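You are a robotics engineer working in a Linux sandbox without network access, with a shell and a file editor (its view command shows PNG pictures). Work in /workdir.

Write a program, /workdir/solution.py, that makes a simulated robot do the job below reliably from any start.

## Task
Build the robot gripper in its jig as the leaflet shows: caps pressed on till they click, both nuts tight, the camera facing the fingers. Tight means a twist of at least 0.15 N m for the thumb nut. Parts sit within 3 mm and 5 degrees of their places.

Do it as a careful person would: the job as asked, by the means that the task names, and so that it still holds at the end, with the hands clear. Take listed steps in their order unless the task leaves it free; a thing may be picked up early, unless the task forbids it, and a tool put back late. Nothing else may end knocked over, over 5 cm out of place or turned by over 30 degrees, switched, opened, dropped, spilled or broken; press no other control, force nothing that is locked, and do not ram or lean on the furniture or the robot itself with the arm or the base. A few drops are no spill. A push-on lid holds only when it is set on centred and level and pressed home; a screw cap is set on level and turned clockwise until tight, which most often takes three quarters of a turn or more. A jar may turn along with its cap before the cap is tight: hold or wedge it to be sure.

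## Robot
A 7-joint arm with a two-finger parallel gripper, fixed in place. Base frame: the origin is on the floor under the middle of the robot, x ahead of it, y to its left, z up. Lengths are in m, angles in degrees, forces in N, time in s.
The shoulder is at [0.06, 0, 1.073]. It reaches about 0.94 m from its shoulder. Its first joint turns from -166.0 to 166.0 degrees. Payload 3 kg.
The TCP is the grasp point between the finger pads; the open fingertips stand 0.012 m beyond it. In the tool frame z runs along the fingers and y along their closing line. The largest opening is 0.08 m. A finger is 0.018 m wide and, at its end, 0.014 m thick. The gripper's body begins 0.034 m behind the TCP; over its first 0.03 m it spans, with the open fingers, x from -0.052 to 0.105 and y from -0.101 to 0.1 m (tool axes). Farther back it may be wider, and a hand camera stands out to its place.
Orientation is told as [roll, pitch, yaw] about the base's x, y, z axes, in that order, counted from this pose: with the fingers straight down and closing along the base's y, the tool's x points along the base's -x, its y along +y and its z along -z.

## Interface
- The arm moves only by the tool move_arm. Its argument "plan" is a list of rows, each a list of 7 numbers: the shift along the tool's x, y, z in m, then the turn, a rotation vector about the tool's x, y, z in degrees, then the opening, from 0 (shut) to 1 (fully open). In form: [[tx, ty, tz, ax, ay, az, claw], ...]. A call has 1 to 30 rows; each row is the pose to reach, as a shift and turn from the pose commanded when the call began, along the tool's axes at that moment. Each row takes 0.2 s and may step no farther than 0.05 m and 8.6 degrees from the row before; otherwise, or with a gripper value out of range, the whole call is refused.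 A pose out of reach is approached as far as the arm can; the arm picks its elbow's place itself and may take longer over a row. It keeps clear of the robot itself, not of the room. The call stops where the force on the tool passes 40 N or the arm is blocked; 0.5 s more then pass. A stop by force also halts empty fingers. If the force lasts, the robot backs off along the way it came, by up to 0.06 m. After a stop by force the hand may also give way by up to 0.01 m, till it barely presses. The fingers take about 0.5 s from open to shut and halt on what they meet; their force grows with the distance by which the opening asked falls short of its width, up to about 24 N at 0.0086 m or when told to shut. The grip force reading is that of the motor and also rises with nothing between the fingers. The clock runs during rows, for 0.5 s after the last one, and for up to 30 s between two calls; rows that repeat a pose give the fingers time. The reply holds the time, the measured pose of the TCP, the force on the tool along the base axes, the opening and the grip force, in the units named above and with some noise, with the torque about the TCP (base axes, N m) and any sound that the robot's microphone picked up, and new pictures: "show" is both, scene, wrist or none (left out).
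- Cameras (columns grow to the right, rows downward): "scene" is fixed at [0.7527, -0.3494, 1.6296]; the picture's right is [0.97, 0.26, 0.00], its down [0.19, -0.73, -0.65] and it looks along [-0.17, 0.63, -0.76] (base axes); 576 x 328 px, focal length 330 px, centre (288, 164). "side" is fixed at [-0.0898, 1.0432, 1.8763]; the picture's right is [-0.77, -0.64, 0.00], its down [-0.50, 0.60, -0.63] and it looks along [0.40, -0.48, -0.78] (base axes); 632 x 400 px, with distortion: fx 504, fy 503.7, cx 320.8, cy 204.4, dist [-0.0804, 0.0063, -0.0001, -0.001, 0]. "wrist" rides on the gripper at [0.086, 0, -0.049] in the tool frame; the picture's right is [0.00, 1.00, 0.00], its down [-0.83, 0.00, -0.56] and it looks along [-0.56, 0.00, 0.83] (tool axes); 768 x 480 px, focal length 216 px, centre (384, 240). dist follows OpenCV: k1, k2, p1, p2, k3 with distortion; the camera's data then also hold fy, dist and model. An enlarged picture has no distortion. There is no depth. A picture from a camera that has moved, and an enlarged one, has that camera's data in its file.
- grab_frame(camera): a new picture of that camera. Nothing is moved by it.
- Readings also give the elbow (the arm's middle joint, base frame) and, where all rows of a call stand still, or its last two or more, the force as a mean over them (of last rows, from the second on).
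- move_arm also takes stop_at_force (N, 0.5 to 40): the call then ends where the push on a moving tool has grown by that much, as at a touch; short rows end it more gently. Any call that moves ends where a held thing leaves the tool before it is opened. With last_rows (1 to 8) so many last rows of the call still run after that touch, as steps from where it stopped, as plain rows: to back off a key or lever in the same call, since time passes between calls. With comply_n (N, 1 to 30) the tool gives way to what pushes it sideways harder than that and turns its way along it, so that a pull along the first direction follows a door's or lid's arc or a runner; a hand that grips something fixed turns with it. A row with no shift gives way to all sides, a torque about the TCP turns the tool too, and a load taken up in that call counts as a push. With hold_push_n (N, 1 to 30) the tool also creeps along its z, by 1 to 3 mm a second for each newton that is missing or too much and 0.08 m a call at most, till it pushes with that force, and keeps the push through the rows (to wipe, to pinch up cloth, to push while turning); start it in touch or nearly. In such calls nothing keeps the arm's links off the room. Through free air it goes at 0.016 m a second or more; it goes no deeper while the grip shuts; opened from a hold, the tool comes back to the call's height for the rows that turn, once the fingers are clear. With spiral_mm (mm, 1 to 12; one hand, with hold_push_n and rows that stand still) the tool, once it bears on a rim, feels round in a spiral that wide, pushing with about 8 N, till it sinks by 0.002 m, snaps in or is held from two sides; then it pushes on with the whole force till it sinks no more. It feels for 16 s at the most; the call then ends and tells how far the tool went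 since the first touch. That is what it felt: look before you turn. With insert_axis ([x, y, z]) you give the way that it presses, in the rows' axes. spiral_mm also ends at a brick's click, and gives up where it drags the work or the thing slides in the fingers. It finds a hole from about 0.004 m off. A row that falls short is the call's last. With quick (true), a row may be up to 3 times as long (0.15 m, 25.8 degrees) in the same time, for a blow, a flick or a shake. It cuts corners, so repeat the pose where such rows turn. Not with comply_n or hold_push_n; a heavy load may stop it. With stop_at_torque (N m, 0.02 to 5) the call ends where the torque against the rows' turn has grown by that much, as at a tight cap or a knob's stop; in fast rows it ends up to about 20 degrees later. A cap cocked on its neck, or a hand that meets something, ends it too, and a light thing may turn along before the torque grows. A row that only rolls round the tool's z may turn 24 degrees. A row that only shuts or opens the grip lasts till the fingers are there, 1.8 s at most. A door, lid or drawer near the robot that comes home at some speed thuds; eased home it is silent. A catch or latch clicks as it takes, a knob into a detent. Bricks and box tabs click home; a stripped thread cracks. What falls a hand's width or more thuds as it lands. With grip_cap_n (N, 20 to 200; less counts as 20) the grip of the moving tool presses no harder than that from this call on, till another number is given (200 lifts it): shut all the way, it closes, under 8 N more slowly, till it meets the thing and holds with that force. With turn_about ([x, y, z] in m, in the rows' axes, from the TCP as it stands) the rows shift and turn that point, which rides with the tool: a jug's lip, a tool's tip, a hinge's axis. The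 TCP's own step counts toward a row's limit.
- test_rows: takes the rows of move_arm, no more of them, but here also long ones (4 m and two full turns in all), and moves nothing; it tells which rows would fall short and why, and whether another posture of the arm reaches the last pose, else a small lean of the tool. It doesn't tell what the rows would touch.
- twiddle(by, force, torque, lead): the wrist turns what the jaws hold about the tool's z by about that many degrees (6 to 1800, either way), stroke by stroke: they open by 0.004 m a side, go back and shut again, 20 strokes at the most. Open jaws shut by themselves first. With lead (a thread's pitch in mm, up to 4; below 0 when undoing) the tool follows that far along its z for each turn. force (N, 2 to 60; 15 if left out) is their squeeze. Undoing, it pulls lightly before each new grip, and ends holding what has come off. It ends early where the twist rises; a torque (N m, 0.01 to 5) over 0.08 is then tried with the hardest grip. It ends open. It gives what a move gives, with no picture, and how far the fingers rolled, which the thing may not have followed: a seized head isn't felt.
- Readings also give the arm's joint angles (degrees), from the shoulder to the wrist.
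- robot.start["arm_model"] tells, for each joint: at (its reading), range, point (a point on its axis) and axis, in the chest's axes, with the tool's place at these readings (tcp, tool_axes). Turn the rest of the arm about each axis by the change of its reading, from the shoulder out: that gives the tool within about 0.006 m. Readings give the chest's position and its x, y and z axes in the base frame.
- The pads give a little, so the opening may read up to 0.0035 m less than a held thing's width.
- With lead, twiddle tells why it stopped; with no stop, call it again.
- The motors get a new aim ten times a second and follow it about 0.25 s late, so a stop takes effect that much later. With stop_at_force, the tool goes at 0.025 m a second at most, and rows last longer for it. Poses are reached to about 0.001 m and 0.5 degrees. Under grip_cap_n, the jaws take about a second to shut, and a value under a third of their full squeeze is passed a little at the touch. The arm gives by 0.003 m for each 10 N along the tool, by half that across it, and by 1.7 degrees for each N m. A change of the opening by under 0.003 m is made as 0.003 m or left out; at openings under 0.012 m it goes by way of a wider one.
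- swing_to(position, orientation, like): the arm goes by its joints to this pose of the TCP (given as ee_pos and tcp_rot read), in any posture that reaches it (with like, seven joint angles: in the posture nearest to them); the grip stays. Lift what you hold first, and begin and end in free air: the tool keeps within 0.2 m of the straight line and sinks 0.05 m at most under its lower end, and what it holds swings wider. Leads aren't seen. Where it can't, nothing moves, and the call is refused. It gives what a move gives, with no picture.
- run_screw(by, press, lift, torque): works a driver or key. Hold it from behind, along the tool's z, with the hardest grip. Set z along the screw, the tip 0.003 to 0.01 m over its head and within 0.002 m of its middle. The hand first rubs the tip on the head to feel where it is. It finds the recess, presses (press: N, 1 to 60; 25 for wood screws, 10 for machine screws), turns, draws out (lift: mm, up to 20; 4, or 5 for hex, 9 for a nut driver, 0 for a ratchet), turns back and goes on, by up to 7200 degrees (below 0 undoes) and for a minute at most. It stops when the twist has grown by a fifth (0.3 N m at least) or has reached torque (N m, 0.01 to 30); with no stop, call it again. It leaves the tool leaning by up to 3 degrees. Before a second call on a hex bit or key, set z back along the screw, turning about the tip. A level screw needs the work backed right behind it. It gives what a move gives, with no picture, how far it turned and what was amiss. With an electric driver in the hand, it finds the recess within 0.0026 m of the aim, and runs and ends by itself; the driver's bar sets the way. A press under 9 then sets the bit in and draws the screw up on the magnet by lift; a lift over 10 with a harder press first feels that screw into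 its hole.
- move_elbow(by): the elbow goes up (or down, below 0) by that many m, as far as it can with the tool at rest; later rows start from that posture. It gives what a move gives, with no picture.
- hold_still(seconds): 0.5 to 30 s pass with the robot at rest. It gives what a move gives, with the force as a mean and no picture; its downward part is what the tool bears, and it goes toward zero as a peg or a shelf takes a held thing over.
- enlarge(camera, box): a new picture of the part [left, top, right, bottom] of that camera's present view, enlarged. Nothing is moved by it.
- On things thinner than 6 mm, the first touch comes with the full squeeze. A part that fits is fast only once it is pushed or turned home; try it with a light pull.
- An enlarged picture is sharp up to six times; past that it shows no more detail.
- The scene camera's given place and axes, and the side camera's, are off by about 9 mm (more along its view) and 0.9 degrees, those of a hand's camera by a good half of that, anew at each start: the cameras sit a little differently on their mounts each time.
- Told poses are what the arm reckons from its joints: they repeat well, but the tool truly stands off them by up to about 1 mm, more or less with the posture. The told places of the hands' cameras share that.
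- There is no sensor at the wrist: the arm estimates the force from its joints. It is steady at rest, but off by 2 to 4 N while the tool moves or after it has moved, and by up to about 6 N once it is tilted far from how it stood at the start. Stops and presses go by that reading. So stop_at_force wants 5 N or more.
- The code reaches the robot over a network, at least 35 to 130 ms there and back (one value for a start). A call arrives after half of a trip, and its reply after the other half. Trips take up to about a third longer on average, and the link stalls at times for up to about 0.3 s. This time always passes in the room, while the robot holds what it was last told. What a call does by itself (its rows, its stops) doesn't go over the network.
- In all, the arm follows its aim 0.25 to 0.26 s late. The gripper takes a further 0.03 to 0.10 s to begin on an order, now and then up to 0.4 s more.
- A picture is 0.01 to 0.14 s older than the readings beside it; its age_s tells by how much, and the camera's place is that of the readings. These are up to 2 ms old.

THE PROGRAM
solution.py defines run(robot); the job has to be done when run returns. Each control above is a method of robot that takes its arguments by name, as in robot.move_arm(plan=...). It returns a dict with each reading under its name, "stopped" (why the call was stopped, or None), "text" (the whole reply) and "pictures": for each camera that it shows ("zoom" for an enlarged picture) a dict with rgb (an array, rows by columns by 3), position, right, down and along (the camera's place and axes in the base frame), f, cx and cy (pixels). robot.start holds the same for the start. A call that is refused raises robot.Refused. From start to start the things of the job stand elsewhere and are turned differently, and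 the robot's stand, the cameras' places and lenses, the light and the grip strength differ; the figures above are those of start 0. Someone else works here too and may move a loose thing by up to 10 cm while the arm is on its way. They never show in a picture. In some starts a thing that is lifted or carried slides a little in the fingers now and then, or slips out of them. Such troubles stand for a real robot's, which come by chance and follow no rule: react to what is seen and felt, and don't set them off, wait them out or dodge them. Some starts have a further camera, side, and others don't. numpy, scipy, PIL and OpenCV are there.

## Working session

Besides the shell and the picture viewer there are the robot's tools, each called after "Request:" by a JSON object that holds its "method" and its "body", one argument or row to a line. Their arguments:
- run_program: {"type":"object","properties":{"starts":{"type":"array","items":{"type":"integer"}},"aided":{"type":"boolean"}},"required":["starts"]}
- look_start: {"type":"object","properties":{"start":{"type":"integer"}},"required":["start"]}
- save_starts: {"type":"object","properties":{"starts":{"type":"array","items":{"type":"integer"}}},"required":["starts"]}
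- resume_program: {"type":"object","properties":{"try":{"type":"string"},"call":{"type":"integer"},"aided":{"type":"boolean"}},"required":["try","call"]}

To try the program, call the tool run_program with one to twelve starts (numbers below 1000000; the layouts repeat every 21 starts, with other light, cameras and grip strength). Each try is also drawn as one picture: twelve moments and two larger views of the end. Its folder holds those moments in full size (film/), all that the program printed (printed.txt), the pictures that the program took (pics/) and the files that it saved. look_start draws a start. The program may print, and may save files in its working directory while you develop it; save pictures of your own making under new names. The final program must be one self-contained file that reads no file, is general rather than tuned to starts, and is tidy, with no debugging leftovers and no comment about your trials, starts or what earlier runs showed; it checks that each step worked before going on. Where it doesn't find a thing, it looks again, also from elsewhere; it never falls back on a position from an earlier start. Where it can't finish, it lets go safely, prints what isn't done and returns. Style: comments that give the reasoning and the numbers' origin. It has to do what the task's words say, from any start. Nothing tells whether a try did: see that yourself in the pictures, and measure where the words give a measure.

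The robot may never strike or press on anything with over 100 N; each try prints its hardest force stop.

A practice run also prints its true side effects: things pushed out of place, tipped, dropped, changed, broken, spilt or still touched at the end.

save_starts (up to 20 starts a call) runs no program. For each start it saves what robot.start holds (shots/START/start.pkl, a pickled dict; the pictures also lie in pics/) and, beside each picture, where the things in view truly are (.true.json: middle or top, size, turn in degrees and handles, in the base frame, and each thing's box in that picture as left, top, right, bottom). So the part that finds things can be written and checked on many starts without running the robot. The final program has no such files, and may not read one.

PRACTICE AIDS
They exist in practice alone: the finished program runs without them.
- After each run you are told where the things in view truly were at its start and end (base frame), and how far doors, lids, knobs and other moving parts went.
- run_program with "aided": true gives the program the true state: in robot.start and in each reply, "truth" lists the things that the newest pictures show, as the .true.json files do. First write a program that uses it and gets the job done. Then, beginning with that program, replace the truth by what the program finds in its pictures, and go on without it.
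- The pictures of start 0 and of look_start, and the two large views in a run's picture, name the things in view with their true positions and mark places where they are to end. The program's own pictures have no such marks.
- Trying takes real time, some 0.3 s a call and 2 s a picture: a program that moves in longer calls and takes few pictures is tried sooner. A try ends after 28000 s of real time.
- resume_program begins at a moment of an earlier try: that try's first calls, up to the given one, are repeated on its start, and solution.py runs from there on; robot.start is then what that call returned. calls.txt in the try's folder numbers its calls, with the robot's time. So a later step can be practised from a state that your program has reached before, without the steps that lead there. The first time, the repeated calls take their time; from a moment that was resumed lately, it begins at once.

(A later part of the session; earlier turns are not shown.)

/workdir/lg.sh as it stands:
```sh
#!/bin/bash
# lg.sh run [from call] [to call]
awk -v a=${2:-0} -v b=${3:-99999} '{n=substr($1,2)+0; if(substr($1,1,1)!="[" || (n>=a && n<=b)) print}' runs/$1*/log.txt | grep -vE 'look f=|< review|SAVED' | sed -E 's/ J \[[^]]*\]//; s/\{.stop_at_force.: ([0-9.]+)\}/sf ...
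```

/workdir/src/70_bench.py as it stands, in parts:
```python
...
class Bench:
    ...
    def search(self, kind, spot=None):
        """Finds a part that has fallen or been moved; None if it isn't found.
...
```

Request:
{"method": "run_program", "body": {
  "starts": [23,26,27,28,31,32,33,34,36,37]
}}

```text
start 23: the program ran to its end; ended at 1591 s after 590 calls; force stops 0; side effects: none; picture: runs/034_start23/film.png
truly, at the start (base frame, m): gripper frame middle [0.282, 0.495, 0.764], turned -32.0 degrees; servo middle [0.454, 0.65, 0.76], turned -64.0 degrees; pinion middle [0.153, 0.697, 0.744], turned 136.0 degrees; gear link middle [0.55, 0.597, 0.748], turned -18.0 degrees; guide link middle [0.657, 0.491, 0.748], turned -83.0 degrees; finger middle [0.35, 0.638, 0.743], turned -159.0 degrees; finger pad middle [0.483, 0.236, 0.745], turned 164.0 degrees; gear link middle [0.536, 0.17, 0.748], turned 141.0 degrees; guide link middle [0.833, 0.099, 0.748], turned -56.0 degrees; finger middle [0.72, 0.232, 0.743], turned 79.0 degrees; finger pad middle [0.552, 0.358, 0.745], turned 142.0 degrees; cover middle [0.691, 0.044, 0.745], turned -135.0 degrees; wrist camera middle [0.145, 0.527, 0.753], turned -42.0 degrees; pin cap middle [0.786, 0.039, 0.741], turned -70.0 degrees; pin cap middle [0.838, 0.276, 0.741], turned 138.0 degrees; pin cap middle [0.527, 0.264, 0.741], turned -132.0 degrees
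truly, at the end (base frame, m): gripper frame middle [0.465, 0.407, 0.796], turned -45.0 degrees; servo middle [0.462, 0.393, 0.774], turned -45.0 degrees; pinion middle [0.47, 0.386, 0.798], turned -44.0 degrees; gear link middle [0.467, 0.454, 0.802], turned 85.0 degrees; guide link middle [0.536, 0.44, 0.802], turned 6.0 degrees; finger middle [0.509, 0.514, 0.807], turned -44.0 degrees; finger pad middle [0.548, 0.528, 0.812], turned 136.0 degrees; gear link middle [0.511, 0.41, 0.802], turned 6.0 degrees; guide link middle [0.497, 0.479, 0.802], turned 86.0 degrees; finger middle [0.57, 0.453, 0.807], turned -46.0 degrees; finger pad middle [0.585, 0.491, 0.812], turned -46.0 degrees; cover middle [0.479, 0.421, 0.819], turned -45.0 degrees; wrist camera middle [0.492, 0.434, 0.835], turned -45.0 degrees; pin cap middle [0.499, 0.506, 0.815], turned -24.0 degrees; pin cap middle [0.47, 0.488, 0.815], turned 173.0 degrees; pin cap middle [0.545, 0.413, 0.815], turned -116.0 degrees
The gripper is built.
built 19 calls 590 real 2556 s cpu 126 rss 300

start 26: the program ran to its end; ended at 1191 s after 425 calls; force stops 0; side effects: none; picture: runs/034_start26/film.png
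truly, at the start (base frame, m): gripper frame middle [0.366, 0.465, 0.764], turned -47.0 degrees; servo middle [0.411, 0.3, 0.76], turned -169.0 degrees; pinion middle [0.322, 0.327, 0.744], turned -22.0 degrees; gear link middle [0.253, 0.532, 0.748], turned 171.0 degrees; guide link middle [0.57, 0.545, 0.748], turned 176.0 degrees; finger middle [0.485, 0.616, 0.743], turned -150.0 degrees; finger pad middle [0.795, 0.152, 0.745], turned -170.0 degrees; gear link middle [0.803, 0.231, 0.748], turned -58.0 degrees; guide link middle [0.802, -0.059, 0.748], turned -59.0 degrees; finger middle [0.654, 0.302, 0.743], turned -69.0 degrees; finger pad middle [0.71, 0.133, 0.745], turned -159.0 degrees; cover middle [0.933, 0.082, 0.745], turned -132.0 degrees; wrist camera middle [0.401, 0.674, 0.753], turned 60.0 degrees; pin cap middle [0.787, 0.091, 0.741], turned 45.0 degrees; pin cap middle [0.582, 0.099, 0.741], turned 123.0 degrees; pin cap middle [0.782, 0.02, 0.741], turned 60.0 degrees
truly, at the end (base frame, m): gripper frame middle [0.535, 0.337, 0.796], turned -45.0 degrees; servo middle [0.533, 0.323, 0.774], turned -45.0 degrees; pinion middle [0.54, 0.316, 0.798], turned -134.0 degrees; gear link middle [0.537, 0.383, 0.802], turned 85.0 degrees; guide link middle [0.607, 0.369, 0.802], turned 5.0 degrees; finger middle [0.58, 0.443, 0.807], turned -44.0 degrees; finger pad middle [0.618, 0.457, 0.812], turned 136.0 degrees; gear link middle [0.582, 0.339, 0.802], turned 5.0 degrees; guide link middle [0.568, 0.408, 0.802], turned 85.0 degrees; finger middle [0.641, 0.381, 0.807], turned -46.0 degrees; finger pad middle [0.656, 0.42, 0.812], turned -46.0 degrees; cover middle [0.549, 0.351, 0.819], turned -45.0 degrees; wrist camera middle [0.562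, 0.364, 0.835], turned -45.0 degrees; pin cap middle [0.54, 0.417, 0.815], turned 81.0 degrees; pin cap middle [0.616, 0.342, 0.815], turned 147.0 degrees; pin cap middle [0.57, 0.435, 0.815], turned 105.0 degrees
The gripper is built.
built 19 calls 425 real 2055 s cpu 76 rss 297

start 27: the program ran to its end; ended at 1256 s after 429 calls; force stops 0; side effects: none; picture: runs/034_start27/film.png
truly, at the start (base frame, m): gripper frame middle [0.307, 0.746, 0.764], turned -45.0 degrees; servo middle [0.18, 0.629, 0.76], turned -56.0 degrees; pinion middle [0.202, 0.525, 0.744], turned 49.0 degrees; gear link middle [0.104, 0.693, 0.748], turned 123.0 degrees; guide link middle [0.415, 0.599, 0.748], turned -26.0 degrees; finger middle [0.295, 0.554, 0.743], turned 133.0 degrees; finger pad middle [0.614, 0.403, 0.745], turned 14.0 degrees; gear link middle [0.481, 0.176, 0.748], turned -75.0 degrees; guide link middle [0.621, 0.507, 0.748], turned -81.0 degrees; finger middle [0.538, 0.301, 0.743], turned -5.0 degrees; finger pad middle [0.672, 0.033, 0.745], turned 109.0 degrees; cover middle [0.749, 0.186, 0.745], turned 142.0 degrees; wrist camera middle [0.49, 0.675, 0.753], turned -37.0 degrees; pin cap middle [0.73, 0.329, 0.741], turned 16.0 degrees; pin cap middle [0.709, 0.467, 0.741], turned -136.0 degrees; pin cap middle [0.612, 0.139, 0.741], turned -118.0 degrees
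truly, at the end (base frame, m): gripper frame middle [0.429, 0.443, 0.796], turned -45.0 degrees; servo middle [0.427, 0.429, 0.774], turned -45.0 degrees; pinion middle [0.433, 0.421, 0.798], turned -45.0 degrees; gear link middle [0.431, 0.489, 0.802], turned 86.0 degrees; guide link middle [0.501, 0.475, 0.802], turned 5.0 degrees; finger middle [0.473, 0.549, 0.807], turned -44.0 degrees; finger pad middle [0.55, 0.526, 0.812], turned -47.0 degrees; gear link middle [0.476, 0.445, 0.802], turned 5.0 degrees; guide link middle [0.461, 0.514, 0.802], turned 86.0 degrees; finger middle [0.535, 0.487, 0.807], turned -47.0 degrees; finger pad middle [0.512, 0.563, 0.812], turned 136.0 degrees; cover middle [0.443, 0.456, 0.819], turned -46.0 degrees; wrist camera middle [0.456, 0.469, 0.835], turned -46.0 degrees; pin cap middle [0.434, 0.523, 0.815], turned 42.0 degrees; pin cap middle [0.528, 0.477, 0.815], turned -80.0 degrees; pin cap middle [0.463, 0.542, 0.815], turned -82.0 degrees
The gripper is built.
built 19 calls 429 real 2226 s cpu 69 rss 233

start 28: the program ran to its end; ended at 1138 s after 390 calls; force stops 0; side effects: none; picture: runs/034_start28/film.png
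truly, at the start (base frame, m): gripper frame middle [0.144, 0.564, 0.764], turned -151.0 degrees; servo middle [0.036, 0.628, 0.76], turned -113.0 degrees; pinion middle [0.028, 0.703, 0.744], turned 48.0 degrees; gear link middle [-0.015, 0.764, 0.748], turned -163.0 degrees; guide link middle [0.357, 0.657, 0.748], turned 125.0 degrees; finger middle [0.229, 0.804, 0.743], turned -166.0 degrees; finger pad middle [0.49, 0.565, 0.745], turned -152.0 degrees; gear link middle [0.433, 0.29, 0.748], turned -100.0 degrees; guide link middle [0.263, 0.496, 0.748], turned -107.0 degrees; finger middle [0.635, 0.404, 0.743], turned -22.0 degrees; finger pad middle [0.486, 0.226, 0.745], turned -80.0 degrees; cover middle [0.587, 0.253, 0.745], turned 136.0 degrees; wrist camera middle [0.185, 0.691, 0.753], turned 152.0 degrees; pin cap middle [0.702, 0.293, 0.741], turned -3.0 degrees; pin cap middle [0.629, 0.119, 0.741], turned 116.0 degrees; pin cap middle [0.264, 0.334, 0.741], turned 150.0 degrees
truly, at the end (base frame, m): gripper frame middle [0.358, 0.443, 0.796], turned -45.0 degrees; servo middle [0.356, 0.429, 0.774], turned -45.0 degrees; pinion middle [0.363, 0.422, 0.798], turned -45.0 degrees; gear link middle [0.36, 0.49, 0.802], turned 85.0 degrees; guide link middle [0.39, 0.514, 0.802], turned 86.0 degrees; finger middle [0.403, 0.549, 0.807], turned -43.0 degrees; finger pad middle [0.478, 0.526, 0.812], turned -46.0 degrees; gear link middle [0.405, 0.445, 0.802], turned 5.0 degrees; guide link middle [0.43, 0.475, 0.802], turned 6.0 degrees; finger middle [0.464, 0.488, 0.807], turned -46.0 degrees; finger pad middle [0.441, 0.564, 0.812], turned 137.0 degrees; cover middle [0.373, 0.457, 0.819], turned -45.0 degrees; wrist camera middle [0.386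, 0.47, 0.835], turned -45.0 degrees; pin cap middle [0.457, 0.478, 0.815], turned 31.0 degrees; pin cap middle [0.392, 0.542, 0.815], turned 151.0 degrees; pin cap middle [0.439, 0.448, 0.815], turned 146.0 degrees
The gripper is built.
built 19 calls 390 real 2034 s cpu 66 rss 226

start 31: the program ran to its end; ended at 1171 s after 412 calls; force stops 0; side effects: none; picture: runs/034_start31/film.png
truly, at the start (base frame, m): gripper frame middle [0.358, 0.593, 0.764], turned 156.0 degrees; servo middle [0.301, 0.413, 0.76], turned 35.0 degrees; pinion middle [0.227, 0.663, 0.744], turned -97.0 degrees; gear link middle [0.24, 0.782, 0.748], turned 163.0 degrees; guide link middle [0.217, 0.504, 0.748], turned 2.0 degrees; finger middle [0.02, 0.733, 0.743], turned 178.0 degrees; finger pad middle [0.45, 0.229, 0.745], turned -130.0 degrees; gear link middle [0.411, 0.301, 0.748], turned -28.0 degrees; guide link middle [0.775, 0.306, 0.748], turned -108.0 degrees; finger middle [0.631, 0.376, 0.743], turned 171.0 degrees; finger pad middle [0.663, 0.47, 0.745], turned -29.0 degrees; cover middle [0.699, 0.042, 0.745], turned -97.0 degrees; wrist camera middle [0.314, 0.735, 0.753], turned 125.0 degrees; pin cap middle [0.57, 0.242, 0.741], turned 160.0 degrees; pin cap middle [0.512, 0.383, 0.741], turned 94.0 degrees; pin cap middle [0.552, 0.205, 0.741], turned -176.0 degrees
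truly, at the end (base frame, m): gripper frame middle [0.429, 0.443, 0.796], turned -45.0 degrees; servo middle [0.427, 0.428, 0.774], turned -45.0 degrees; pinion middle [0.434, 0.421, 0.798], turned 135.0 degrees; gear link middle [0.432, 0.49, 0.802], turned 85.0 degrees; guide link middle [0.501, 0.475, 0.802], turned 6.0 degrees; finger middle [0.474, 0.549, 0.807], turned -44.0 degrees; finger pad middle [0.512, 0.563, 0.812], turned 136.0 degrees; gear link middle [0.476, 0.445, 0.802], turned 6.0 degrees; guide link middle [0.462, 0.514, 0.802], turned 86.0 degrees; finger middle [0.535, 0.488, 0.807], turned -46.0 degrees; finger pad middle [0.55, 0.527, 0.812], turned -46.0 degrees; cover middle [0.444, 0.457, 0.819], turned -45.0 degrees; wrist camera middle [0.457, 0.47, 0.835], turned -45.0 degrees; pin cap middle [0.528, 0.478, 0.815], turned 176.0 degrees; pin cap middle [0.51, 0.449, 0.815], turned 29.0 degrees; pin cap middle [0.435, 0.523, 0.815], turned -141.0 degrees
The gripper is built.
built 19 calls 412 real 2017 s cpu 77 rss 265

start 32: the program ran to its end; ended at 1180 s after 403 calls; force stops 0; side effects: none; picture: runs/034_start32/film.png
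truly, at the start (base frame, m): gripper frame middle [0.343, 0.561, 0.764], turned -32.0 degrees; servo middle [0.27, 0.447, 0.76], turned -99.0 degrees; pinion middle [0.377, 0.713, 0.744], turned -78.0 degrees; gear link middle [0.319, 0.777, 0.748], turned 162.0 degrees; guide link middle [0.494, 0.621, 0.748], turned -176.0 degrees; finger middle [0.149, 0.771, 0.743], turned -95.0 degrees; finger pad middle [0.81, 0.315, 0.745], turned 71.0 degrees; gear link middle [0.613, 0.212, 0.748], turned -146.0 degrees; guide link middle [0.659, 0.459, 0.748], turned -122.0 degrees; finger middle [0.86, 0.121, 0.743], turned -53.0 degrees; finger pad middle [0.722, 0.131, 0.745], turned -179.0 degrees; cover middle [0.71, 0.361, 0.745], turned 58.0 degrees; wrist camera middle [0.098, 0.623, 0.753], turned 96.0 degrees; pin cap middle [0.785, 0.211, 0.741], turned -154.0 degrees; pin cap middle [0.536, 0.175, 0.741], turned 28.0 degrees; pin cap middle [0.826, 0.188, 0.741], turned 117.0 degrees
truly, at the end (base frame, m): gripper frame middle [0.464, 0.407, 0.796], turned -45.0 degrees; servo middle [0.462, 0.393, 0.774], turned -46.0 degrees; pinion middle [0.469, 0.386, 0.798], turned -136.0 degrees; gear link middle [0.467, 0.454, 0.802], turned 86.0 degrees; guide link middle [0.497, 0.479, 0.802], turned 86.0 degrees; finger middle [0.509, 0.514, 0.807], turned -44.0 degrees; finger pad middle [0.585, 0.491, 0.812], turned -47.0 degrees; gear link middle [0.511, 0.41, 0.802], turned 6.0 degrees; guide link middle [0.536, 0.44, 0.802], turned 5.0 degrees; finger middle [0.571, 0.452, 0.807], turned -47.0 degrees; finger pad middle [0.547, 0.528, 0.812], turned 136.0 degrees; cover middle [0.479, 0.421, 0.819], turned -45.0 degrees; wrist camera middle [0.492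, 0.435, 0.835], turned -46.0 degrees; pin cap middle [0.563, 0.442, 0.815], turned -129.0 degrees; pin cap middle [0.545, 0.413, 0.815], turned 53.0 degrees; pin cap middle [0.499, 0.506, 0.815], turned 153.0 degrees
The gripper is built.
built 19 calls 403 real 2048 s cpu 63 rss 224

start 33: the program ran to its end; ended at 1341 s after 467 calls; force stops 0; side effects: none; picture: runs/034_start33/film.png
truly, at the start (base frame, m): gripper frame middle [0.326, 0.679, 0.764], turned 45.0 degrees; servo middle [0.218, 0.568, 0.76], turned 175.0 degrees; pinion middle [0.37, 0.421, 0.744], turned 122.0 degrees; gear link middle [0.19, 0.797, 0.748], turned 71.0 degrees; guide link middle [0.38, 0.535, 0.748], turned 54.0 degrees; finger middle [0.506, 0.681, 0.743], turned -99.0 degrees; finger pad middle [0.646, 0.393, 0.745], turned -100.0 degrees; gear link middle [0.601, 0.213, 0.748], turned -59.0 degrees; guide link middle [0.416, 0.343, 0.748], turned 126.0 degrees; finger middle [0.7, 0.448, 0.743], turned -113.0 degrees; finger pad middle [0.519, 0.257, 0.745], turned -169.0 degrees; cover middle [0.775, 0.223, 0.745], turned 141.0 degrees; wrist camera middle [0.379, 0.747, 0.753], turned -115.0 degrees; pin cap middle [0.631, 0.599, 0.741], turned 34.0 degrees; pin cap middle [0.651, 0.335, 0.741], turned -84.0 degrees; pin cap middle [0.456, 0.29, 0.741], turned 59.0 degrees
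truly, at the end (base frame, m): gripper frame middle [0.5, 0.443, 0.796], turned -45.0 degrees; servo middle [0.497, 0.429, 0.774], turned -45.0 degrees; pinion middle [0.504, 0.421, 0.798], turned 135.0 degrees; gear link middle [0.502, 0.49, 0.802], turned 86.0 degrees; guide link middle [0.571, 0.475, 0.802], turned 5.0 degrees; finger middle [0.545, 0.548, 0.807], turned -45.0 degrees; finger pad middle [0.62, 0.526, 0.812], turned -46.0 degrees; gear link middle [0.547, 0.445, 0.802], turned 5.0 degrees; guide link middle [0.532, 0.514, 0.802], turned 85.0 degrees; finger middle [0.605, 0.488, 0.807], turned -46.0 degrees; finger pad middle [0.583, 0.562, 0.812], turned 135.0 degrees; cover middle [0.514, 0.457, 0.819], turned -45.0 degrees; wrist camera middle [0.528, 0.47, 0.835], turned -45.0 degrees; pin cap middle [0.599, 0.477, 0.815], turned -78.0 degrees; pin cap middle [0.58, 0.448, 0.815], turned -70.0 degrees; pin cap middle [0.535, 0.542, 0.815], turned 66.0 degrees
The gripper is built.
built 19 calls 467 real 2240 s cpu 92 rss 262

start 34: the program ran to its end; ended at 1263 s after 442 calls; force stops 0; side effects: none; picture: runs/034_start34/film.png
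truly, at the start (base frame, m): gripper frame middle [0.314, 0.548, 0.764], turned 162.0 degrees; servo middle [0.187, 0.628, 0.76], turned 144.0 degrees; pinion middle [0.297, 0.801, 0.744], turned -59.0 degrees; gear link middle [0.118, 0.601, 0.748], turned -76.0 degrees; guide link middle [0.536, 0.652, 0.748], turned 109.0 degrees; finger middle [0.209, 0.822, 0.743], turned -45.0 degrees; finger pad middle [0.656, 0.125, 0.745], turned 9.0 degrees; gear link middle [0.63, 0.391, 0.748], turned 119.0 degrees; guide link middle [0.505, 0.312, 0.748], turned 122.0 degrees; finger middle [0.385, 0.311, 0.743], turned 46.0 degrees; finger pad middle [0.71, 0.266, 0.745], turned 61.0 degrees; cover middle [0.769, 0.179, 0.745], turned -117.0 degrees; wrist camera middle [0.017, 0.702, 0.753], turned -132.0 degrees; pin cap middle [0.66, 0.449, 0.741], turned 162.0 degrees; pin cap middle [0.538, 0.211, 0.741], turned 4.0 degrees; pin cap middle [0.562, 0.18, 0.741], turned -24.0 degrees
truly, at the end (base frame, m): gripper frame middle [0.429, 0.443, 0.796], turned -45.0 degrees; servo middle [0.426, 0.429, 0.774], turned -44.0 degrees; pinion middle [0.433, 0.422, 0.798], turned -44.0 degrees; gear link middle [0.431, 0.49, 0.802], turned 85.0 degrees; guide link middle [0.461, 0.514, 0.802], turned 85.0 degrees; finger middle [0.474, 0.549, 0.807], turned -44.0 degrees; finger pad middle [0.512, 0.563, 0.812], turned 136.0 degrees; gear link middle [0.476, 0.445, 0.802], turned 5.0 degrees; guide link middle [0.501, 0.475, 0.802], turned 5.0 degrees; finger middle [0.534, 0.488, 0.807], turned -45.0 degrees; finger pad middle [0.548, 0.527, 0.812], turned -45.0 degrees; cover middle [0.443, 0.457, 0.819], turned -45.0 degrees; wrist camera middle [0.456, 0.47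, 0.835], turned -45.0 degrees; pin cap middle [0.51, 0.448, 0.815], turned 175.0 degrees; pin cap middle [0.434, 0.523, 0.815], turned 9.0 degrees; pin cap middle [0.464, 0.542, 0.815], turned 1.0 degrees
The gripper is built.
built 19 calls 442 real 2166 s cpu 86 rss 300

start 36: the program ran to its end; ended at 1189 s after 391 calls; force stops 0; side effects: none; picture: runs/034_start36/film.png
truly, at the start (base frame, m): gripper frame middle [0.351, 0.522, 0.764], turned -25.0 degrees; servo middle [0.238, 0.642, 0.76], turned -4.0 degrees; pinion middle [0.155, 0.673, 0.744], turned 171.0 degrees; gear link middle [0.269, 0.442, 0.748], turned 133.0 degrees; guide link middle [0.392, 0.331, 0.748], turned -30.0 degrees; finger middle [0.342, 0.742, 0.743], turned -51.0 degrees; finger pad middle [0.831, 0.293, 0.745], turned 59.0 degrees; gear link middle [0.538, 0.237, 0.748], turned -24.0 degrees; guide link middle [0.458, 0.264, 0.748], turned -142.0 degrees; finger middle [0.705, 0.444, 0.743], turned 54.0 degrees; finger pad middle [0.798, 0.109, 0.745], turned 110.0 degrees; cover middle [0.657, 0.172, 0.745], turned -140.0 degrees; wrist camera middle [0.056, 0.634, 0.753], turned 137.0 degrees; pin cap middle [0.63, 0.404, 0.741], turned -46.0 degrees; pin cap middle [0.682, 0.379, 0.741], turned 91.0 degrees; pin cap middle [0.752, 0.151, 0.741], turned 39.0 degrees
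truly, at the end (base frame, m): gripper frame middle [0.465, 0.407, 0.796], turned -45.0 degrees; servo middle [0.462, 0.394, 0.774], turned -46.0 degrees; pinion middle [0.469, 0.386, 0.798], turned 43.0 degrees; gear link middle [0.467, 0.454, 0.802], turned 86.0 degrees; guide link middle [0.536, 0.44, 0.802], turned 6.0 degrees; finger middle [0.509, 0.513, 0.807], turned -44.0 degrees; finger pad middle [0.584, 0.491, 0.812], turned -45.0 degrees; gear link middle [0.512, 0.41, 0.802], turned 6.0 degrees; guide link middle [0.497, 0.479, 0.802], turned 86.0 degrees; finger middle [0.57, 0.453, 0.807], turned -45.0 degrees; finger pad middle [0.547, 0.528, 0.812], turned 136.0 degrees; cover middle [0.479, 0.421, 0.819], turned -46.0 degrees; wrist camera middle [0.493, 0.434, 0.835], turned -46.0 degrees; pin cap middle [0.545, 0.413, 0.815], turned -103.0 degrees; pin cap middle [0.564, 0.443, 0.815], turned 109.0 degrees; pin cap middle [0.469, 0.488, 0.815], turned 85.0 degrees
The gripper is built.
built 19 calls 391 real 2172 s cpu 72 rss 262

start 37: the program ran to its end; ended at 1508 s after 521 calls; force stops 0; side effects: none; picture: runs/034_start37/film.png
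truly, at the start (base frame, m): gripper frame middle [0.34, 0.573, 0.764], turned 84.0 degrees; servo middle [0.167, 0.724, 0.76], turned 18.0 degrees; pinion middle [0.161, 0.473, 0.744], turned 93.0 degrees; gear link middle [-0.023, 0.673, 0.748], turned 97.0 degrees; guide link middle [0.478, 0.631, 0.748], turned -35.0 degrees; finger middle [0.103, 0.561, 0.743], turned 63.0 degrees; finger pad middle [0.669, 0.265, 0.745], turned 123.0 degrees; gear link middle [0.565, 0.292, 0.748], turned 159.0 degrees; guide link middle [0.222, 0.493, 0.748], turned 117.0 degrees; finger middle [0.233, 0.371, 0.743], turned 45.0 degrees; finger pad middle [0.566, 0.116, 0.745], turned 9.0 degrees; cover middle [0.48, 0.235, 0.745], turned 139.0 degrees; wrist camera middle [0.051, 0.707, 0.753], turned 36.0 degrees; pin cap middle [0.352, 0.265, 0.741], turned 76.0 degrees; pin cap middle [0.645, 0.129, 0.741], turned -68.0 degrees; pin cap middle [0.837, 0.21, 0.741], turned -111.0 degrees
truly, at the end (base frame, m): gripper frame middle [0.394, 0.408, 0.796], turned -45.0 degrees; servo middle [0.391, 0.394, 0.774], turned -45.0 degrees; pinion middle [0.398, 0.387, 0.798], turned -45.0 degrees; gear link middle [0.396, 0.454, 0.802], turned 85.0 degrees; guide link middle [0.465, 0.44, 0.802], turned 6.0 degrees; finger middle [0.438, 0.513, 0.807], turned -44.0 degrees; finger pad middle [0.513, 0.491, 0.812], turned -45.0 degrees; gear link middle [0.441, 0.41, 0.802], turned 5.0 degrees; guide link middle [0.426, 0.479, 0.802], turned 85.0 degrees; finger middle [0.499, 0.453, 0.807], turned -45.0 degrees; finger pad middle [0.476, 0.528, 0.812], turned 136.0 degrees; cover middle [0.408, 0.422, 0.819], turned -44.0 degrees; wrist camera middle [0.42, 0.435, 0.835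], turned -45.0 degrees; pin cap middle [0.474, 0.413, 0.815], turned 80.0 degrees; pin cap middle [0.398, 0.488, 0.815], turned -23.0 degrees; pin cap middle [0.428, 0.506, 0.815], turned 35.0 degrees
The gripper is built.
built 19 calls 521 real 2508 s cpu 140 rss 301
```

```bash
cd /workdir; for s in 23 26 27 28 31 32 33 34 36 37; do echo "== $s"; W=150 ./lg.sh 034_start$s | grep -aE 'left the tool|< recover|< put_down|> drag|check .* False|insert .* False|pick .* False|lower .* -> False|< search|out of reach|thud|crack' | cut -c1-150; done
```

```text
== 23
[76 261] mv 22 t167 [295.8 418.2 782.9] [ 0. -0.7 79.8] F [-1.5 0.8 -0.5] w0.0 g27 STOP stopped in row 4: the held thing left the tool 
[85 289] < search pinion [-126.7 -130.4 30.4] -> pinion 1.00 [-174.3 -115.7 -0.2 -106.1 0.1]
[85 289] < recover -> None
[113 353] < insert right gear link -> False
[120 382] < put_down -> None
[266 733] < put_down -> None
[316 880] < put_down -> None
[378 1075] < put_down -> None
[391 1113] < lower right nut [ 42.2 -21.7 79.5 60.1 0.1] 5.40 False -> False
[428 1599] < search nut -> nut 1.00 [257.6 -60.5 0.6 19.9 0.3]
[437 1627] mv 22 t1062 [390.9 479.6 840.4] [ 0.1 -0.2 80.9] F [-0.1 0.6 -1. ] w0.0 g28 STOP stopped in row 17: the held thing left the tool 
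[446 1653] < search nut [-102.5 -20.5 102.6] -> nut 1.00 [-130. -20. 0.2 -56.6 0.4]
[446 1653] < recover -> None
[476 2210] mv 22 t1314 [387.4 533.4 815.7] [-0.2 0.2 46. ] F [-0.9 0.1 -0.7] w0.0 g26 STOP stopped in row 21: the held thing left the tool 
[485 2234] < search camera [-143.6 15.2 76.7] -> camera 1.00 [-161.1 52.7 34.8 -3.6 179.8]
[485 2234] < recover -> None
[507 2305] < search camera [-150. -130. 16.3] -> camera 1.00 [-143.5 -154.9 14.1 -28. 90.1]
[507 2305] < put_down -> None
[520 2343] < put_down -> None
[528 2378] mv 22 t1448 [311.2 481. 779.4] [ 0.2 -0.2 111.5] F [-1.1 -0.7 -0.9] w0.0 g26 STOP stopped in row 9: the held thing left the tool 
[537 2404] < search camera [-159.7 -75.5 40.6] -> camera 1.00 [-155.2 -113.6 14. -171.6 90.1]
[537 2404] < recover -> None
[559 2465] < search camera [-150. -90. 16.3] -> camera 1.00 [-144.6 -113.1 14.1 26.5 90. ]
[559 2465] < put_down -> None
[572 2505] < put_down -> None
== 26
[60 215] < put_down -> None
[143 403] < put_down -> None
[222 585] < lower cap of the right gear link [54. 42.4 73.3 69.5 0. ] 1.70 False -> False
[321 868] > drag cover 0.72 [459.8 82.9 0. -87. 0. ]
[339 935] < search cover [406.5 13. 14. ] -> cover 1.00 [389.3 12.8 0.2 -87.4 0.2]
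[339 935] < pick cover 0.72 [459.8 82.9 0. -87. 0. ] -> False
[367 1042] < lower right nut [ 42.4 -21.6 80. 70. 0.1] 5.40 False -> False
== 27
[148 413] < put_down -> None
[227 588] < put_down -> None
[282 740] < pick pad 0.72 [161.7 88.5 0. 59.3 0. ] -> False
[293 760] < put_down -> None
[306 789] < lower right pad [ 29.6 126. 66.3 0.7 0. ] 2.90 False -> False
[411 2187] < put_down -> None
== 28
[45 202] < put_down -> None
[298 810] < lower left pad [ -32.1 125.2 66.6 -179.1 0.1] 2.90 False -> False
== 31
[81 271] < search pinion [-299.2 -5.6 5.1] -> pinion 1.00 [-370.6 -53.7 -0.1 -152.1 0.2]
[81 271] < pick pinion 0.78 [-299.1 -5.6 0. 127.7 0. ] -> False
[128 385] < put_down -> None
[173 490] < put_down -> None
[376 1454] < lower left nut [-42.4 -21.4 79.6 89.5 0. ] 5.40 False -> False
== 32
[113 325] < put_down -> None
[175 469] < put_down -> None
[289 758] < put_down -> None
== 33
[45 197] < put_down -> None
[58 230] < put_down -> None
[194 550] < put_down -> None
[316 887] < search cap [-291.4 88.5 6. ] -> cap 1.00 [ 77. -157.5 -0.2 -57.9 0.2]
[316 887] < pick cap 0.44 [-291.4 88.5 0. 44.9 0. ] -> False
[345 997] < lower right pad [ 28.7 124.9 66.1 1.3 0. ] 2.90 False -> False
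[449 2202] < put_down -> None
== 34
[82 270] < search pinion [-346.6 140.3 5.1] -> pinion 1.00 [-259.2 127. -0.2 -117.4 0.4]
[82 270] < pick pinion 0.72 [-346.5 140.3 0. 75.7 0. ] -> False
[165 473] < put_down -> None
[202 556] < pick blue finger 0.77 [-433.8 47.4 0. 0.2 0. ] -> False
[202 556] > drag blue finger 1.00 [-434. 48.7 -0.8 0.1 0. ]
[219 600] < search blue finger [-385.8 79.2 8.2] -> blue finger 1.00 [-398.5 31.5 -1.2 0.2 0. ]
[219 600] < pick blue finger 1.00 [-434. 48.7 -0.8 0.1 0. ] -> False
[317 883] < lower right pad [ 29.6 125.9 66.1 0.7 0. ] 2.90 False -> False
[399 1600] < put_down -> None
== 36
[32 157] > drag orange finger 0.80 [188.4 194.7 0. 98.7 0. ]
[34 169] < pick orange finger 0.80 [188.4 194.7 0. 98.7 0. ] -> False
[263 741] < put_down -> None
[331 935] < lower right nut [ 42.4 -21.4 79.8 60.1 0. ] 5.40 False -> False
== 37
[251 743] < put_down -> None
[281 831] < lower right pad [ 30.8 124. 66.2 -0.1 0.1] 2.90 False -> False
[364 1524] < lower left nut [-42.6 -22.1 79.5 90.3 0.1] 5.40 False -> False
[389 2083] mv 22 t1154 [195.7 636.5 779.6] [ 0.3 0.1 99.1] F [0.3 0.6 0.4] w0.0 g25 STOP stopped in row 15: the held thing left the tool 
[398 2109] < search camera [-301. 2.2 40.6] -> camera 1.00 [-331. -14.4 14.4 119.5 89.9]
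[398 2109] < recover -> None
[411 2149] < put_down -> None
[419 2169] mv 22 t1233 [336.1 519.4 839.1] [ 0.3 -0.4 70.6] F [0.4 0.6 1.5] w0.0 g25 STOP stopped in row 22: the held thing left the tool 
[428 2195] < search camera [-119.5 19. 99. ] -> camera 1.00 [-140.5 23.4 13.7 22.1 89.8]
[428 2195] < recover -> None
[430 2203] mv 11 t1268 [326.9 581. 814.6] [ 0.6 44.5 81.9] F [-1.2 1.7 -0.8] w43.9 g0 {'out of reach, approached as far as the arm can': 'row 7 (row 7
[449 2263] < search camera [-150. -110. 24.5] -> camera 1.00 [-156.2 -119.2 1.3 -5.3 55.2]
[449 2263] < put_down -> None
[469 2323] < search camera [-150. -150. 24.2] -> camera 1.00 [-154.7 -93.6 34.5 5.7 179.6]
[469 2323] < put_down -> None
[490 2418] < search camera [-180. -110. 11.5] -> camera 1.00 [-177.8 -134.1 7.1 -175.2 89.4]
[490 2418] < put_down -> None
[502 2452] < put_down -> None
```

View /workdir/runs/034_start23/film.png

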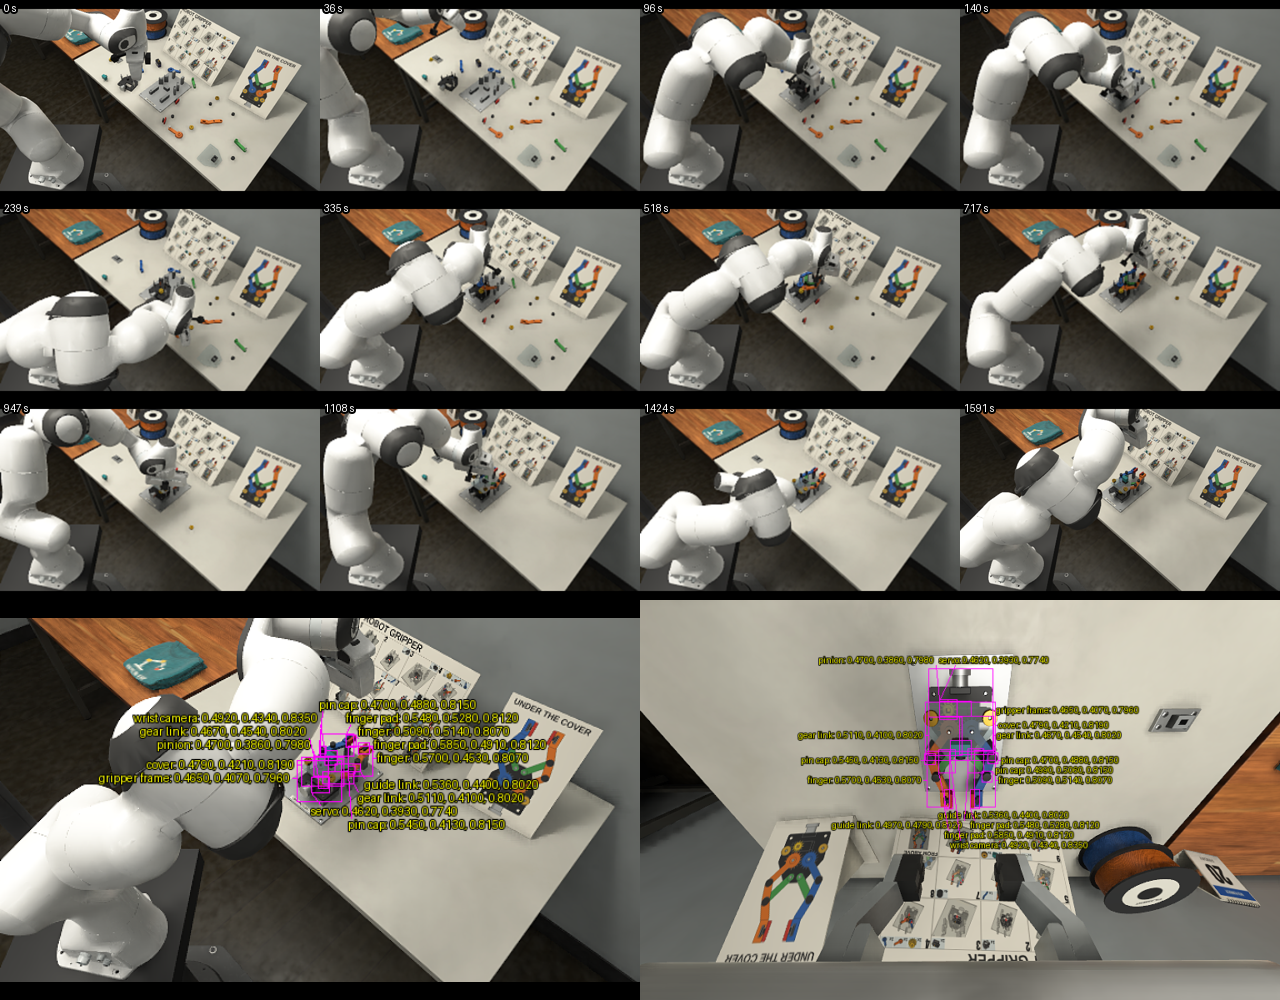

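```bash
cd /workdir && for s in 23 26 27 28 31 32 33 34 36 37; do f=runs/034_start$s/log.txt; echo "== $s  heard: $(grep -ao "'heard': '[^']*'" $f | sort | uniq -c | tr '\n' ';') torque-stops: $(grep -a 'twiddle' $f | grep -ac 'torque asked')  maxF: $(grep -ao 'F \[[^]]*\]' $f | tr -d 'F[]' | awk '{m=sqrt($1*$1+$2*$2+$3*$3); if(m>M)M=m}END{print M}')"; cat runs/034_start$s/printed.txt | tail -3 | head -1; done; grep -a 'twiddle' runs/034_start23/log.txt | cut -c1-420
```

```text
== 23  heard:       4 'heard': 'snap'; torque-stops: 4  maxF: 23.3448
The gripper is built.
== 26  heard:       4 'heard': 'snap'; torque-stops: 4  maxF: 21.3471
The gripper is built.
== 27  heard:       4 'heard': 'snap'; torque-stops: 4  maxF: 18.1375
The gripper is built.
== 28  heard:       4 'heard': 'snap'; torque-stops: 4  maxF: 22.291
The gripper is built.
== 31  heard:       4 'heard': 'snap'; torque-stops: 4  maxF: 22.2497
The gripper is built.
== 32  heard:       4 'heard': 'snap'; torque-stops: 4  maxF: 19.8819
The gripper is built.
== 33  heard:       4 'heard': 'snap'; torque-stops: 4  maxF: 19.3881
The gripper is built.
== 34  heard:       4 'heard': 'snap'; torque-stops: 4  maxF: 24.1257
The gripper is built.
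== 36  heard:       4 'heard': 'snap'; torque-stops: 4  maxF: 19.9131
The gripper is built.
== 37  heard:       4 'heard': 'snap'; torque-stops: 4  maxF: 23.8858
The gripper is built.
[402 1306]     twiddle 0 {'by': 1800, 'force': 60, 'torque': 0.25, 'lead': 0.8} t885 [492.3 374.7 833.7] [ -0.9   0.  -95. ] F [ 0.2 -0.1  0.2] w32.3 g0 J [ 70  30 -29 121  25  36 119]  {'fingers rolled': 1070.0, 'strokes': 7}
[403 1433]     twiddle 0 {'by': 1800, 'force': 60, 'torque': 0.25, 'lead': 0.8} t946 [492.  374.4 833. ] [ -0.3   0.3 -95.5] F [-1.  -0.4  0. ] w32.3 g0 J [ 71  30 -29 122  26  35 119]  {'fingers rolled': 900.0, 'strokes': 6}
[404 1510]     twiddle 0 {'by': 1800, 'force': 60, 'torque': 0.25, 'lead': 0.8} t981 [492.3 374.3 833.1] [ 0.2 -0.4 97.6] F [-1.4  0.1  0. ] w31.9 g0 J [ 29  26  12 122  -9  32 -51] STOP the twist at the wrist rose to the torque asked for {'fingers rolled': 209.0, 'strokes': 4}
[405 1547]     twiddle 0 {'by': 1800, 'force': 60, 'torque': 0.25, 'lead': 0.8} t994 [492.  374.8 833.1] [ 0.2 -0.2 70.7] F [-0.4  0.5  0. ] w33.3 g0 J [ 34  26   7 122  -5  32 -26] STOP the twist at the wrist rose to the torque asked for {'fingers rolled': 22.0, 'strokes': 2}
[463 1882]     twiddle 0 {'by': 1800, 'force': 60, 'torque': 0.25, 'lead': 0.8} t1183 [432.7 435.3 834.5] [ -0.9   0.2 -86. ] F [-0.2  0.3 -0.3] w32.3 g0 J [ 77  29 -28 121  24  36 119]  {'fingers rolled': 1060.0, 'strokes': 7}
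[464 2066]     twiddle 0 {'by': 1800, 'force': 60, 'torque': 0.25, 'lead': 0.8} t1245 [432.3 434.7 834.1] [ -0.5   0.3 -86.8] F [-1.4  0.1 -0.1] w32.3 g0 J [ 79  29 -29 121  25  35 119]  {'fingers rolled': 900.0, 'strokes': 6}
[465 2157]     twiddle 0 {'by': 1800, 'force': 60, 'torque': 0.25, 'lead': 0.8} t1280 [431.9 434.3 833.9] [ 0.3 -0.8 82.3] F [-1.7  0.9  0.1] w32.3 g0 J [ 41  26   8 123  -5  31 -30] STOP the twist at the wrist rose to the torque asked for {'fingers rolled': 230.0, 'strokes': 4}
[466 2188]     twiddle 0 {'by': 1800, 'force': 60, 'torque': 0.25, 'lead': 0.8} t1292 [432.  434.7 833.8] [ 0.  -0.8 76.5] F [ 0.   0.3 -0.6] w32.3 g0 J [ 42  26   7 123  -5  31 -24] STOP the twist at the wrist rose to the torque asked for {'fingers rolled': 1.0, 'strokes': 2}
```

```bash
cd /workdir && for s in 23 26 27 28 31 32 33 34 36 37; do grep -a SITS runs/034_start$s/log.txt | sed "s/^/$s /" ; done | awk '{print}' | grep -aE 'False' | cut -c1-120; python - <<'EOF'
import re,glob,collections,numpy as np
D=collections.defaultdict(list)
for f in glob.glob('runs/034_*/log.txt'):
    for l in open(f,errors='replace'):
        m=re.search(r'SITS (.*) True \[(.*)\] yaw (\S+) tilt (\S+)',l)
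        if m: D[m[1]].append([*map(float,m[2].split()),float(m[3]),float(m[4])])
for k,v in D.items(): v=np.array(v); print(k,len(v),'maxabs',np.abs(v).max(0).round(1),'meanz',v[:,2].mean().round(2))
EOF
```

```text
frame 10 maxabs [0.4 0.6 0.6 0.3 0.2] meanz 0.34
servo 10 maxabs [0.3 1.4 1.1 0.7 1.3] meanz 0.57
pinion 10 maxabs [0.9 1.2 0.6 1.8 1. ] meanz 0.3
orange gear link 10 maxabs [0.3 0.2 0.3 0.6 0.6] meanz 0.14
blue gear link 10 maxabs [0.2 0.5 0.6 0.5 0.2] meanz 0.28
guide link 20 maxabs [0.3 0.3 0.5 0.6 0.4] meanz 0.15
orange finger 10 maxabs [0.8 0.9 0.8 1.6 0.6] meanz -0.19
blue finger 10 maxabs [0.7 0.4 0.6 1.4 1.4] meanz 0.07
cap 40 maxabs [1.2 0.5 1.  0.  1.4] meanz 0.36
pad 20 maxabs [0.6 1.1 1.4 0.8 3.2] meanz 0.57
cover 10 maxabs [0.4 0.4 0.6 0.3 1. ] meanz -0.35
nut 20 maxabs [0.6 0.8 1.3 0.  0.7] meanz 0.98
camera 10 maxabs [0.3 1.2 0.8 0.5 0.5] meanz -0.68
```

```bash
cd /workdir && ls runs | sed 's/_start.*//' | uniq -c | tail -12 | tr '\n' ' '; echo; for d in runs/02[6-9]_* runs/030_* runs/034_*; do [ -f $d/log.txt ] && awk -v d=$d '/> pick/{k=$5" "$6} /STOP.*left the tool/{match($0,/ t[0-9]+ /); t=substr($0,RSTART,RLENGTH); match($0,/stopped in row [0-9]+/); print d, k, t, substr($0,RSTART,RLENGTH)}' $d/log.txt; done
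```

```text
      1 023       1 024       1 025       4 026       4 027       1 028       1 029      12 030      12 031       1 032       1 033      10 034 
runs/026_start1 frame 1.00  t392  stopped in row 10
runs/026_start1 frame 1.00  t433  stopped in row 11
runs/027_start0 blue gear  t267  stopped in row 6
runs/027_start3 cover 1.00  t700  stopped in row 10
runs/027_start8 servo 1.00  t170  stopped in row 8
runs/027_start8 orange finger  t419  stopped in row 6
runs/030_start1 servo 0.80  t184  stopped in row 13
runs/030_start1 blue finger  t606  stopped in row 11
runs/030_start14 nut 0.45  t725  stopped in row 10
runs/030_start7 blue gear  t239  stopped in row 8
runs/030_start7 blue gear  t279  stopped in row 13
runs/030_start7 blue gear  t320  stopped in row 11
runs/030_start8 frame 0.67  t123  stopped in row 22
runs/030_start9 orange finger  t365  stopped in row 18
runs/030_start9 pad 0.56  t759  stopped in row 9
runs/034_start23 pinion 0.53  t167  stopped in row 4
runs/034_start23 nut 1.00  t1062  stopped in row 17
runs/034_start23 camera 0.75  t1314  stopped in row 21
runs/034_start23 camera 1.00  t1448  stopped in row 9
runs/034_start37 camera 0.72  t1154  stopped in row 15
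runs/034_start37 camera 1.00  t1233  stopped in row 22
```

```bash
cd /workdir && W=200 ./lg.sh 034_start23 470 477 | cut -c1-200; echo; W=200 ./lg.sh 034_start37 384 389 | cut -c1-200;  W=200 ./lg.sh 034_start37 414 419 | cut -c1-200
```

```text
[470 2198] mv 15 t1303 [143.9 527.2 841.1] [-0.1 0.2 47.8] F [-0.5 -0.2 -0.9] w40.4 g0 
[471 2200] < refit camera 0.75 [-310.6 -163.1 0. 3.2 0. ] . . -> camera 1.00 [-310.5 -162.4 -0.9 2.7 0. ]
[471 2200] fit sup 0.97 share 0.97 n 328 x [ 0.55 0.42 -0.89 0. 0. -0.42] err [0.08 0.09 0.18 0. 0. 0.25]
[471 2200] fit sup 0.97 share 0.97 n 328 x [ 0.34 0.37 -0.89 0. 0. 0.04] err [0.08 0.09 0.18 0. 0. 0.25]
[471 2200] < confirm camera 0.75 [-310.6 -163.1 0. 3.2 0. ] -> camera 1.00 [-310.5 -162.4 -0.9 2.7 0. ]
[472 2202] mv 10 t1306 [143.3 526.7 794.7] [ 0.3 -0.2 47.8] F [-1.4 0.3 0.1] w40.4 g0 
[473 2204] mv 12 sf6 t1309 [143.2 525.5 762.9] [ 0. 0.1 47.5] F [-0.4 -0.1 0.9] w40.4 g0 
[474 2205] < refit camera 1.00 [-310.5 -162.4 -0.9 2.7 0. ] . . -> camera 1.00 [-310.5 -163.1 -0. 2.8 0. ]
[474 2205] fit sup 0.97 share 0.97 n 243 x [-0.48 -0.5 0.86 0. 0. 0.07] err [0.07 0.07 0.08 0. 0. 0.29]
[475 2206] mv 1 t1310 [143.2 525.5 762.9] [ 0.1 0.1 47.5] F [-0.3 -0.2 1. ] w29.5 g36 
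[475 2206] OFF [ 0.26 0.13 -0.94] width 29.5
[475 2206] < close_on camera 1.00 [-310.5 -163.1 -0. 2.8 0. ] grasp(hold (0, 0, 24) w29.9 tool [ 0. 0. 28.8 90. ] lean 0 open 39.9 cost 0.6 turn 0) -> True
[475 2206] < pick camera 0.75 [-310.6 -163.1 0. 3.2 0. ] -> True
[475 2206] > insert camera
[476 2210] mv 22 t1314 [387.4 533.4 815.7] [-0.2 0.2 46. ] F [-0.9 0.1 -0.7] w0.0 g26 STOP stopped in row 21: the held thing left the tool 
[476 2210] < insert LOST
[476 2210] > recover
[477 2213] mv 10 t1317 [387.5 533.3 895.7] [-0.3 0.1 46. ] F [-0.4 -1.1 0.1] w0.0 g26 
[477 2213] > search camera [-143.6 15.2 76.7]

[384 2072] < refit camera 0.72 [-450.3 -50.6 0. 81.1 0. ] . . -> camera 1.00 [-451.4 -50.3 -0.9 81.5 0. ]
[384 2072] fit sup 0.99 share 0.99 n 336 x [-0.33 0.49 -0.92 0. 0. -0.03] err [0.07 0.1 0.17 0. 0. 0.25]
[384 2072] fit sup 0.99 share 0.99 n 334 x [-0.51 0.97 -0.91 0. 0. 0.34] err [0.07 0.1 0.17 0. 0. 0.25]
[384 2072] < confirm camera 0.72 [-450.3 -50.6 0. 81.1 0. ] -> camera 1.00 [-451.4 -50.3 -0.9 81.5 0. ]
[385 2074] mv 10 t1146 [ 53. 705.1 795.8] [ 0.3 0. 126.4] F [-0.4 1. 0.7] w40.3 g0 
[386 2076] mv 12 sf6 t1150 [ 52.5 705.1 763. ] [ 0.3 0. 126.4] F [-0.2 -0.9 0.5] w40.3 g0 
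[387 2078] < refit camera 1.00 [-451.4 -50.3 -0.9 81.5 0. ] . . -> camera 1.00 [-450.7 -50.3 0. 81.3 0. ]
[387 2078] fit sup 0.98 share 0.98 n 246 x [ 0.46 -0.47 0.93 0. 0. -0.18] err [0.06 0.07 0.07 0. 0. 0.29]
[388 2079] mv 1 t1151 [ 52.4 705.1 763.1] [ -0.1 0.3 126.4] F [-0.6 -0.6 -0.1] w29.5 g35 
[388 2079] OFF [ 0.78 -0.17 -1.51] width 29.5
[388 2079] < close_on camera 1.00 [-450.7 -50.3 0. 81.3 0. ] grasp(hold (0, 0, 24) w29.9 tool [ 0. 0. 28.8 90. ] lean 0 open 39.9 cost 0.3 turn 0) -> True
[388 2079] < pick camera 0.72 [-450.3 -50.6 0. 81.1 0. ] -> True
[388 2079] > insert camera
[389 2083] mv 22 t1154 [195.7 636.5 779.6] [ 0.3 0.1 99.1] F [0.3 0.6 0.4] w0.0 g25 STOP stopped in row 15: the held thing left the tool 
[389 2083] < insert LOST
[389 2083] > recover
[414 2156] < refit camera 1.00 [-330.3 -150. 0. 85.1 0. ] . . -> camera 1.00 [-331.1 -150.1 -1.5 85. 0. ]
[414 2156] fit sup 0.99 share 0.99 n 334 x [-0.66 0.54 -1.49 0. 0. -0.15] err [0.08 0.09 0.17 0. 0. 0.26]
[414 2156] fit sup 0.99 share 0.99 n 334 x [-0.59 0.71 -1.49 0. 0. -0.2 ] err [0.08 0.09 0.17 0. 0. 0.26]
[414 2156] < confirm camera 1.00 [-330.3 -150. 0. 85.1 0. ] -> camera 1.00 [-331.1 -150.1 -1.5 85. 0. ]
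[415 2158] mv 10 t1224 [ 66.1 549.2 795.3] [ 0. 0.1 129.9] F [0.7 0.3 0.2] w40.3 g0 
[416 2160] mv 12 sf6 t1227 [ 66.4 549.3 763.2] [ 0. 0.1 129.9] F [ 0.9 -0.3 0.7] w40.3 g0 
[417 2161] < refit camera 1.00 [-331.1 -150.1 -1.5 85. 0. ] . . -> camera 1.00 [-330.8 -150.1 -0.9 84.9 0. ]
[417 2161] fit sup 0.97 share 0.97 n 244 x [ 0.16 -0.26 0.63 0. 0. -0.11] err [0.06 0.07 0.07 0. 0. 0.28]
[418 2162] mv 1 t1228 [ 66.4 549.3 763.2] [ 0. 0.1 129.9] F [ 0.9 -0.3 0.8] w29.5 g35 
[418 2162] OFF [ 0.4 -0.3 -0.54] width 29.5
[418 2162] < close_on camera 1.00 [-330.8 -150.1 -0.9 84.9 0. ] grasp(hold (0, 0, 24) w29.9 tool [ 0. 0. 28.8 90. ] lean 0 open 39.9 cost 0.3 turn 0) -> True
[418 2162] < pick camera 1.00 [-330.3 -150. 0. 85.1 0. ] -> True
[418 2162] > insert camera
[419 2169] mv 22 t1233 [336.1 519.4 839.1] [ 0.3 -0.4 70.6] F [0.4 0.6 1.5] w0.0 g25 STOP stopped in row 22: the held thing left the tool 
[419 2169] < insert LOST
[419 2169] > recover
```

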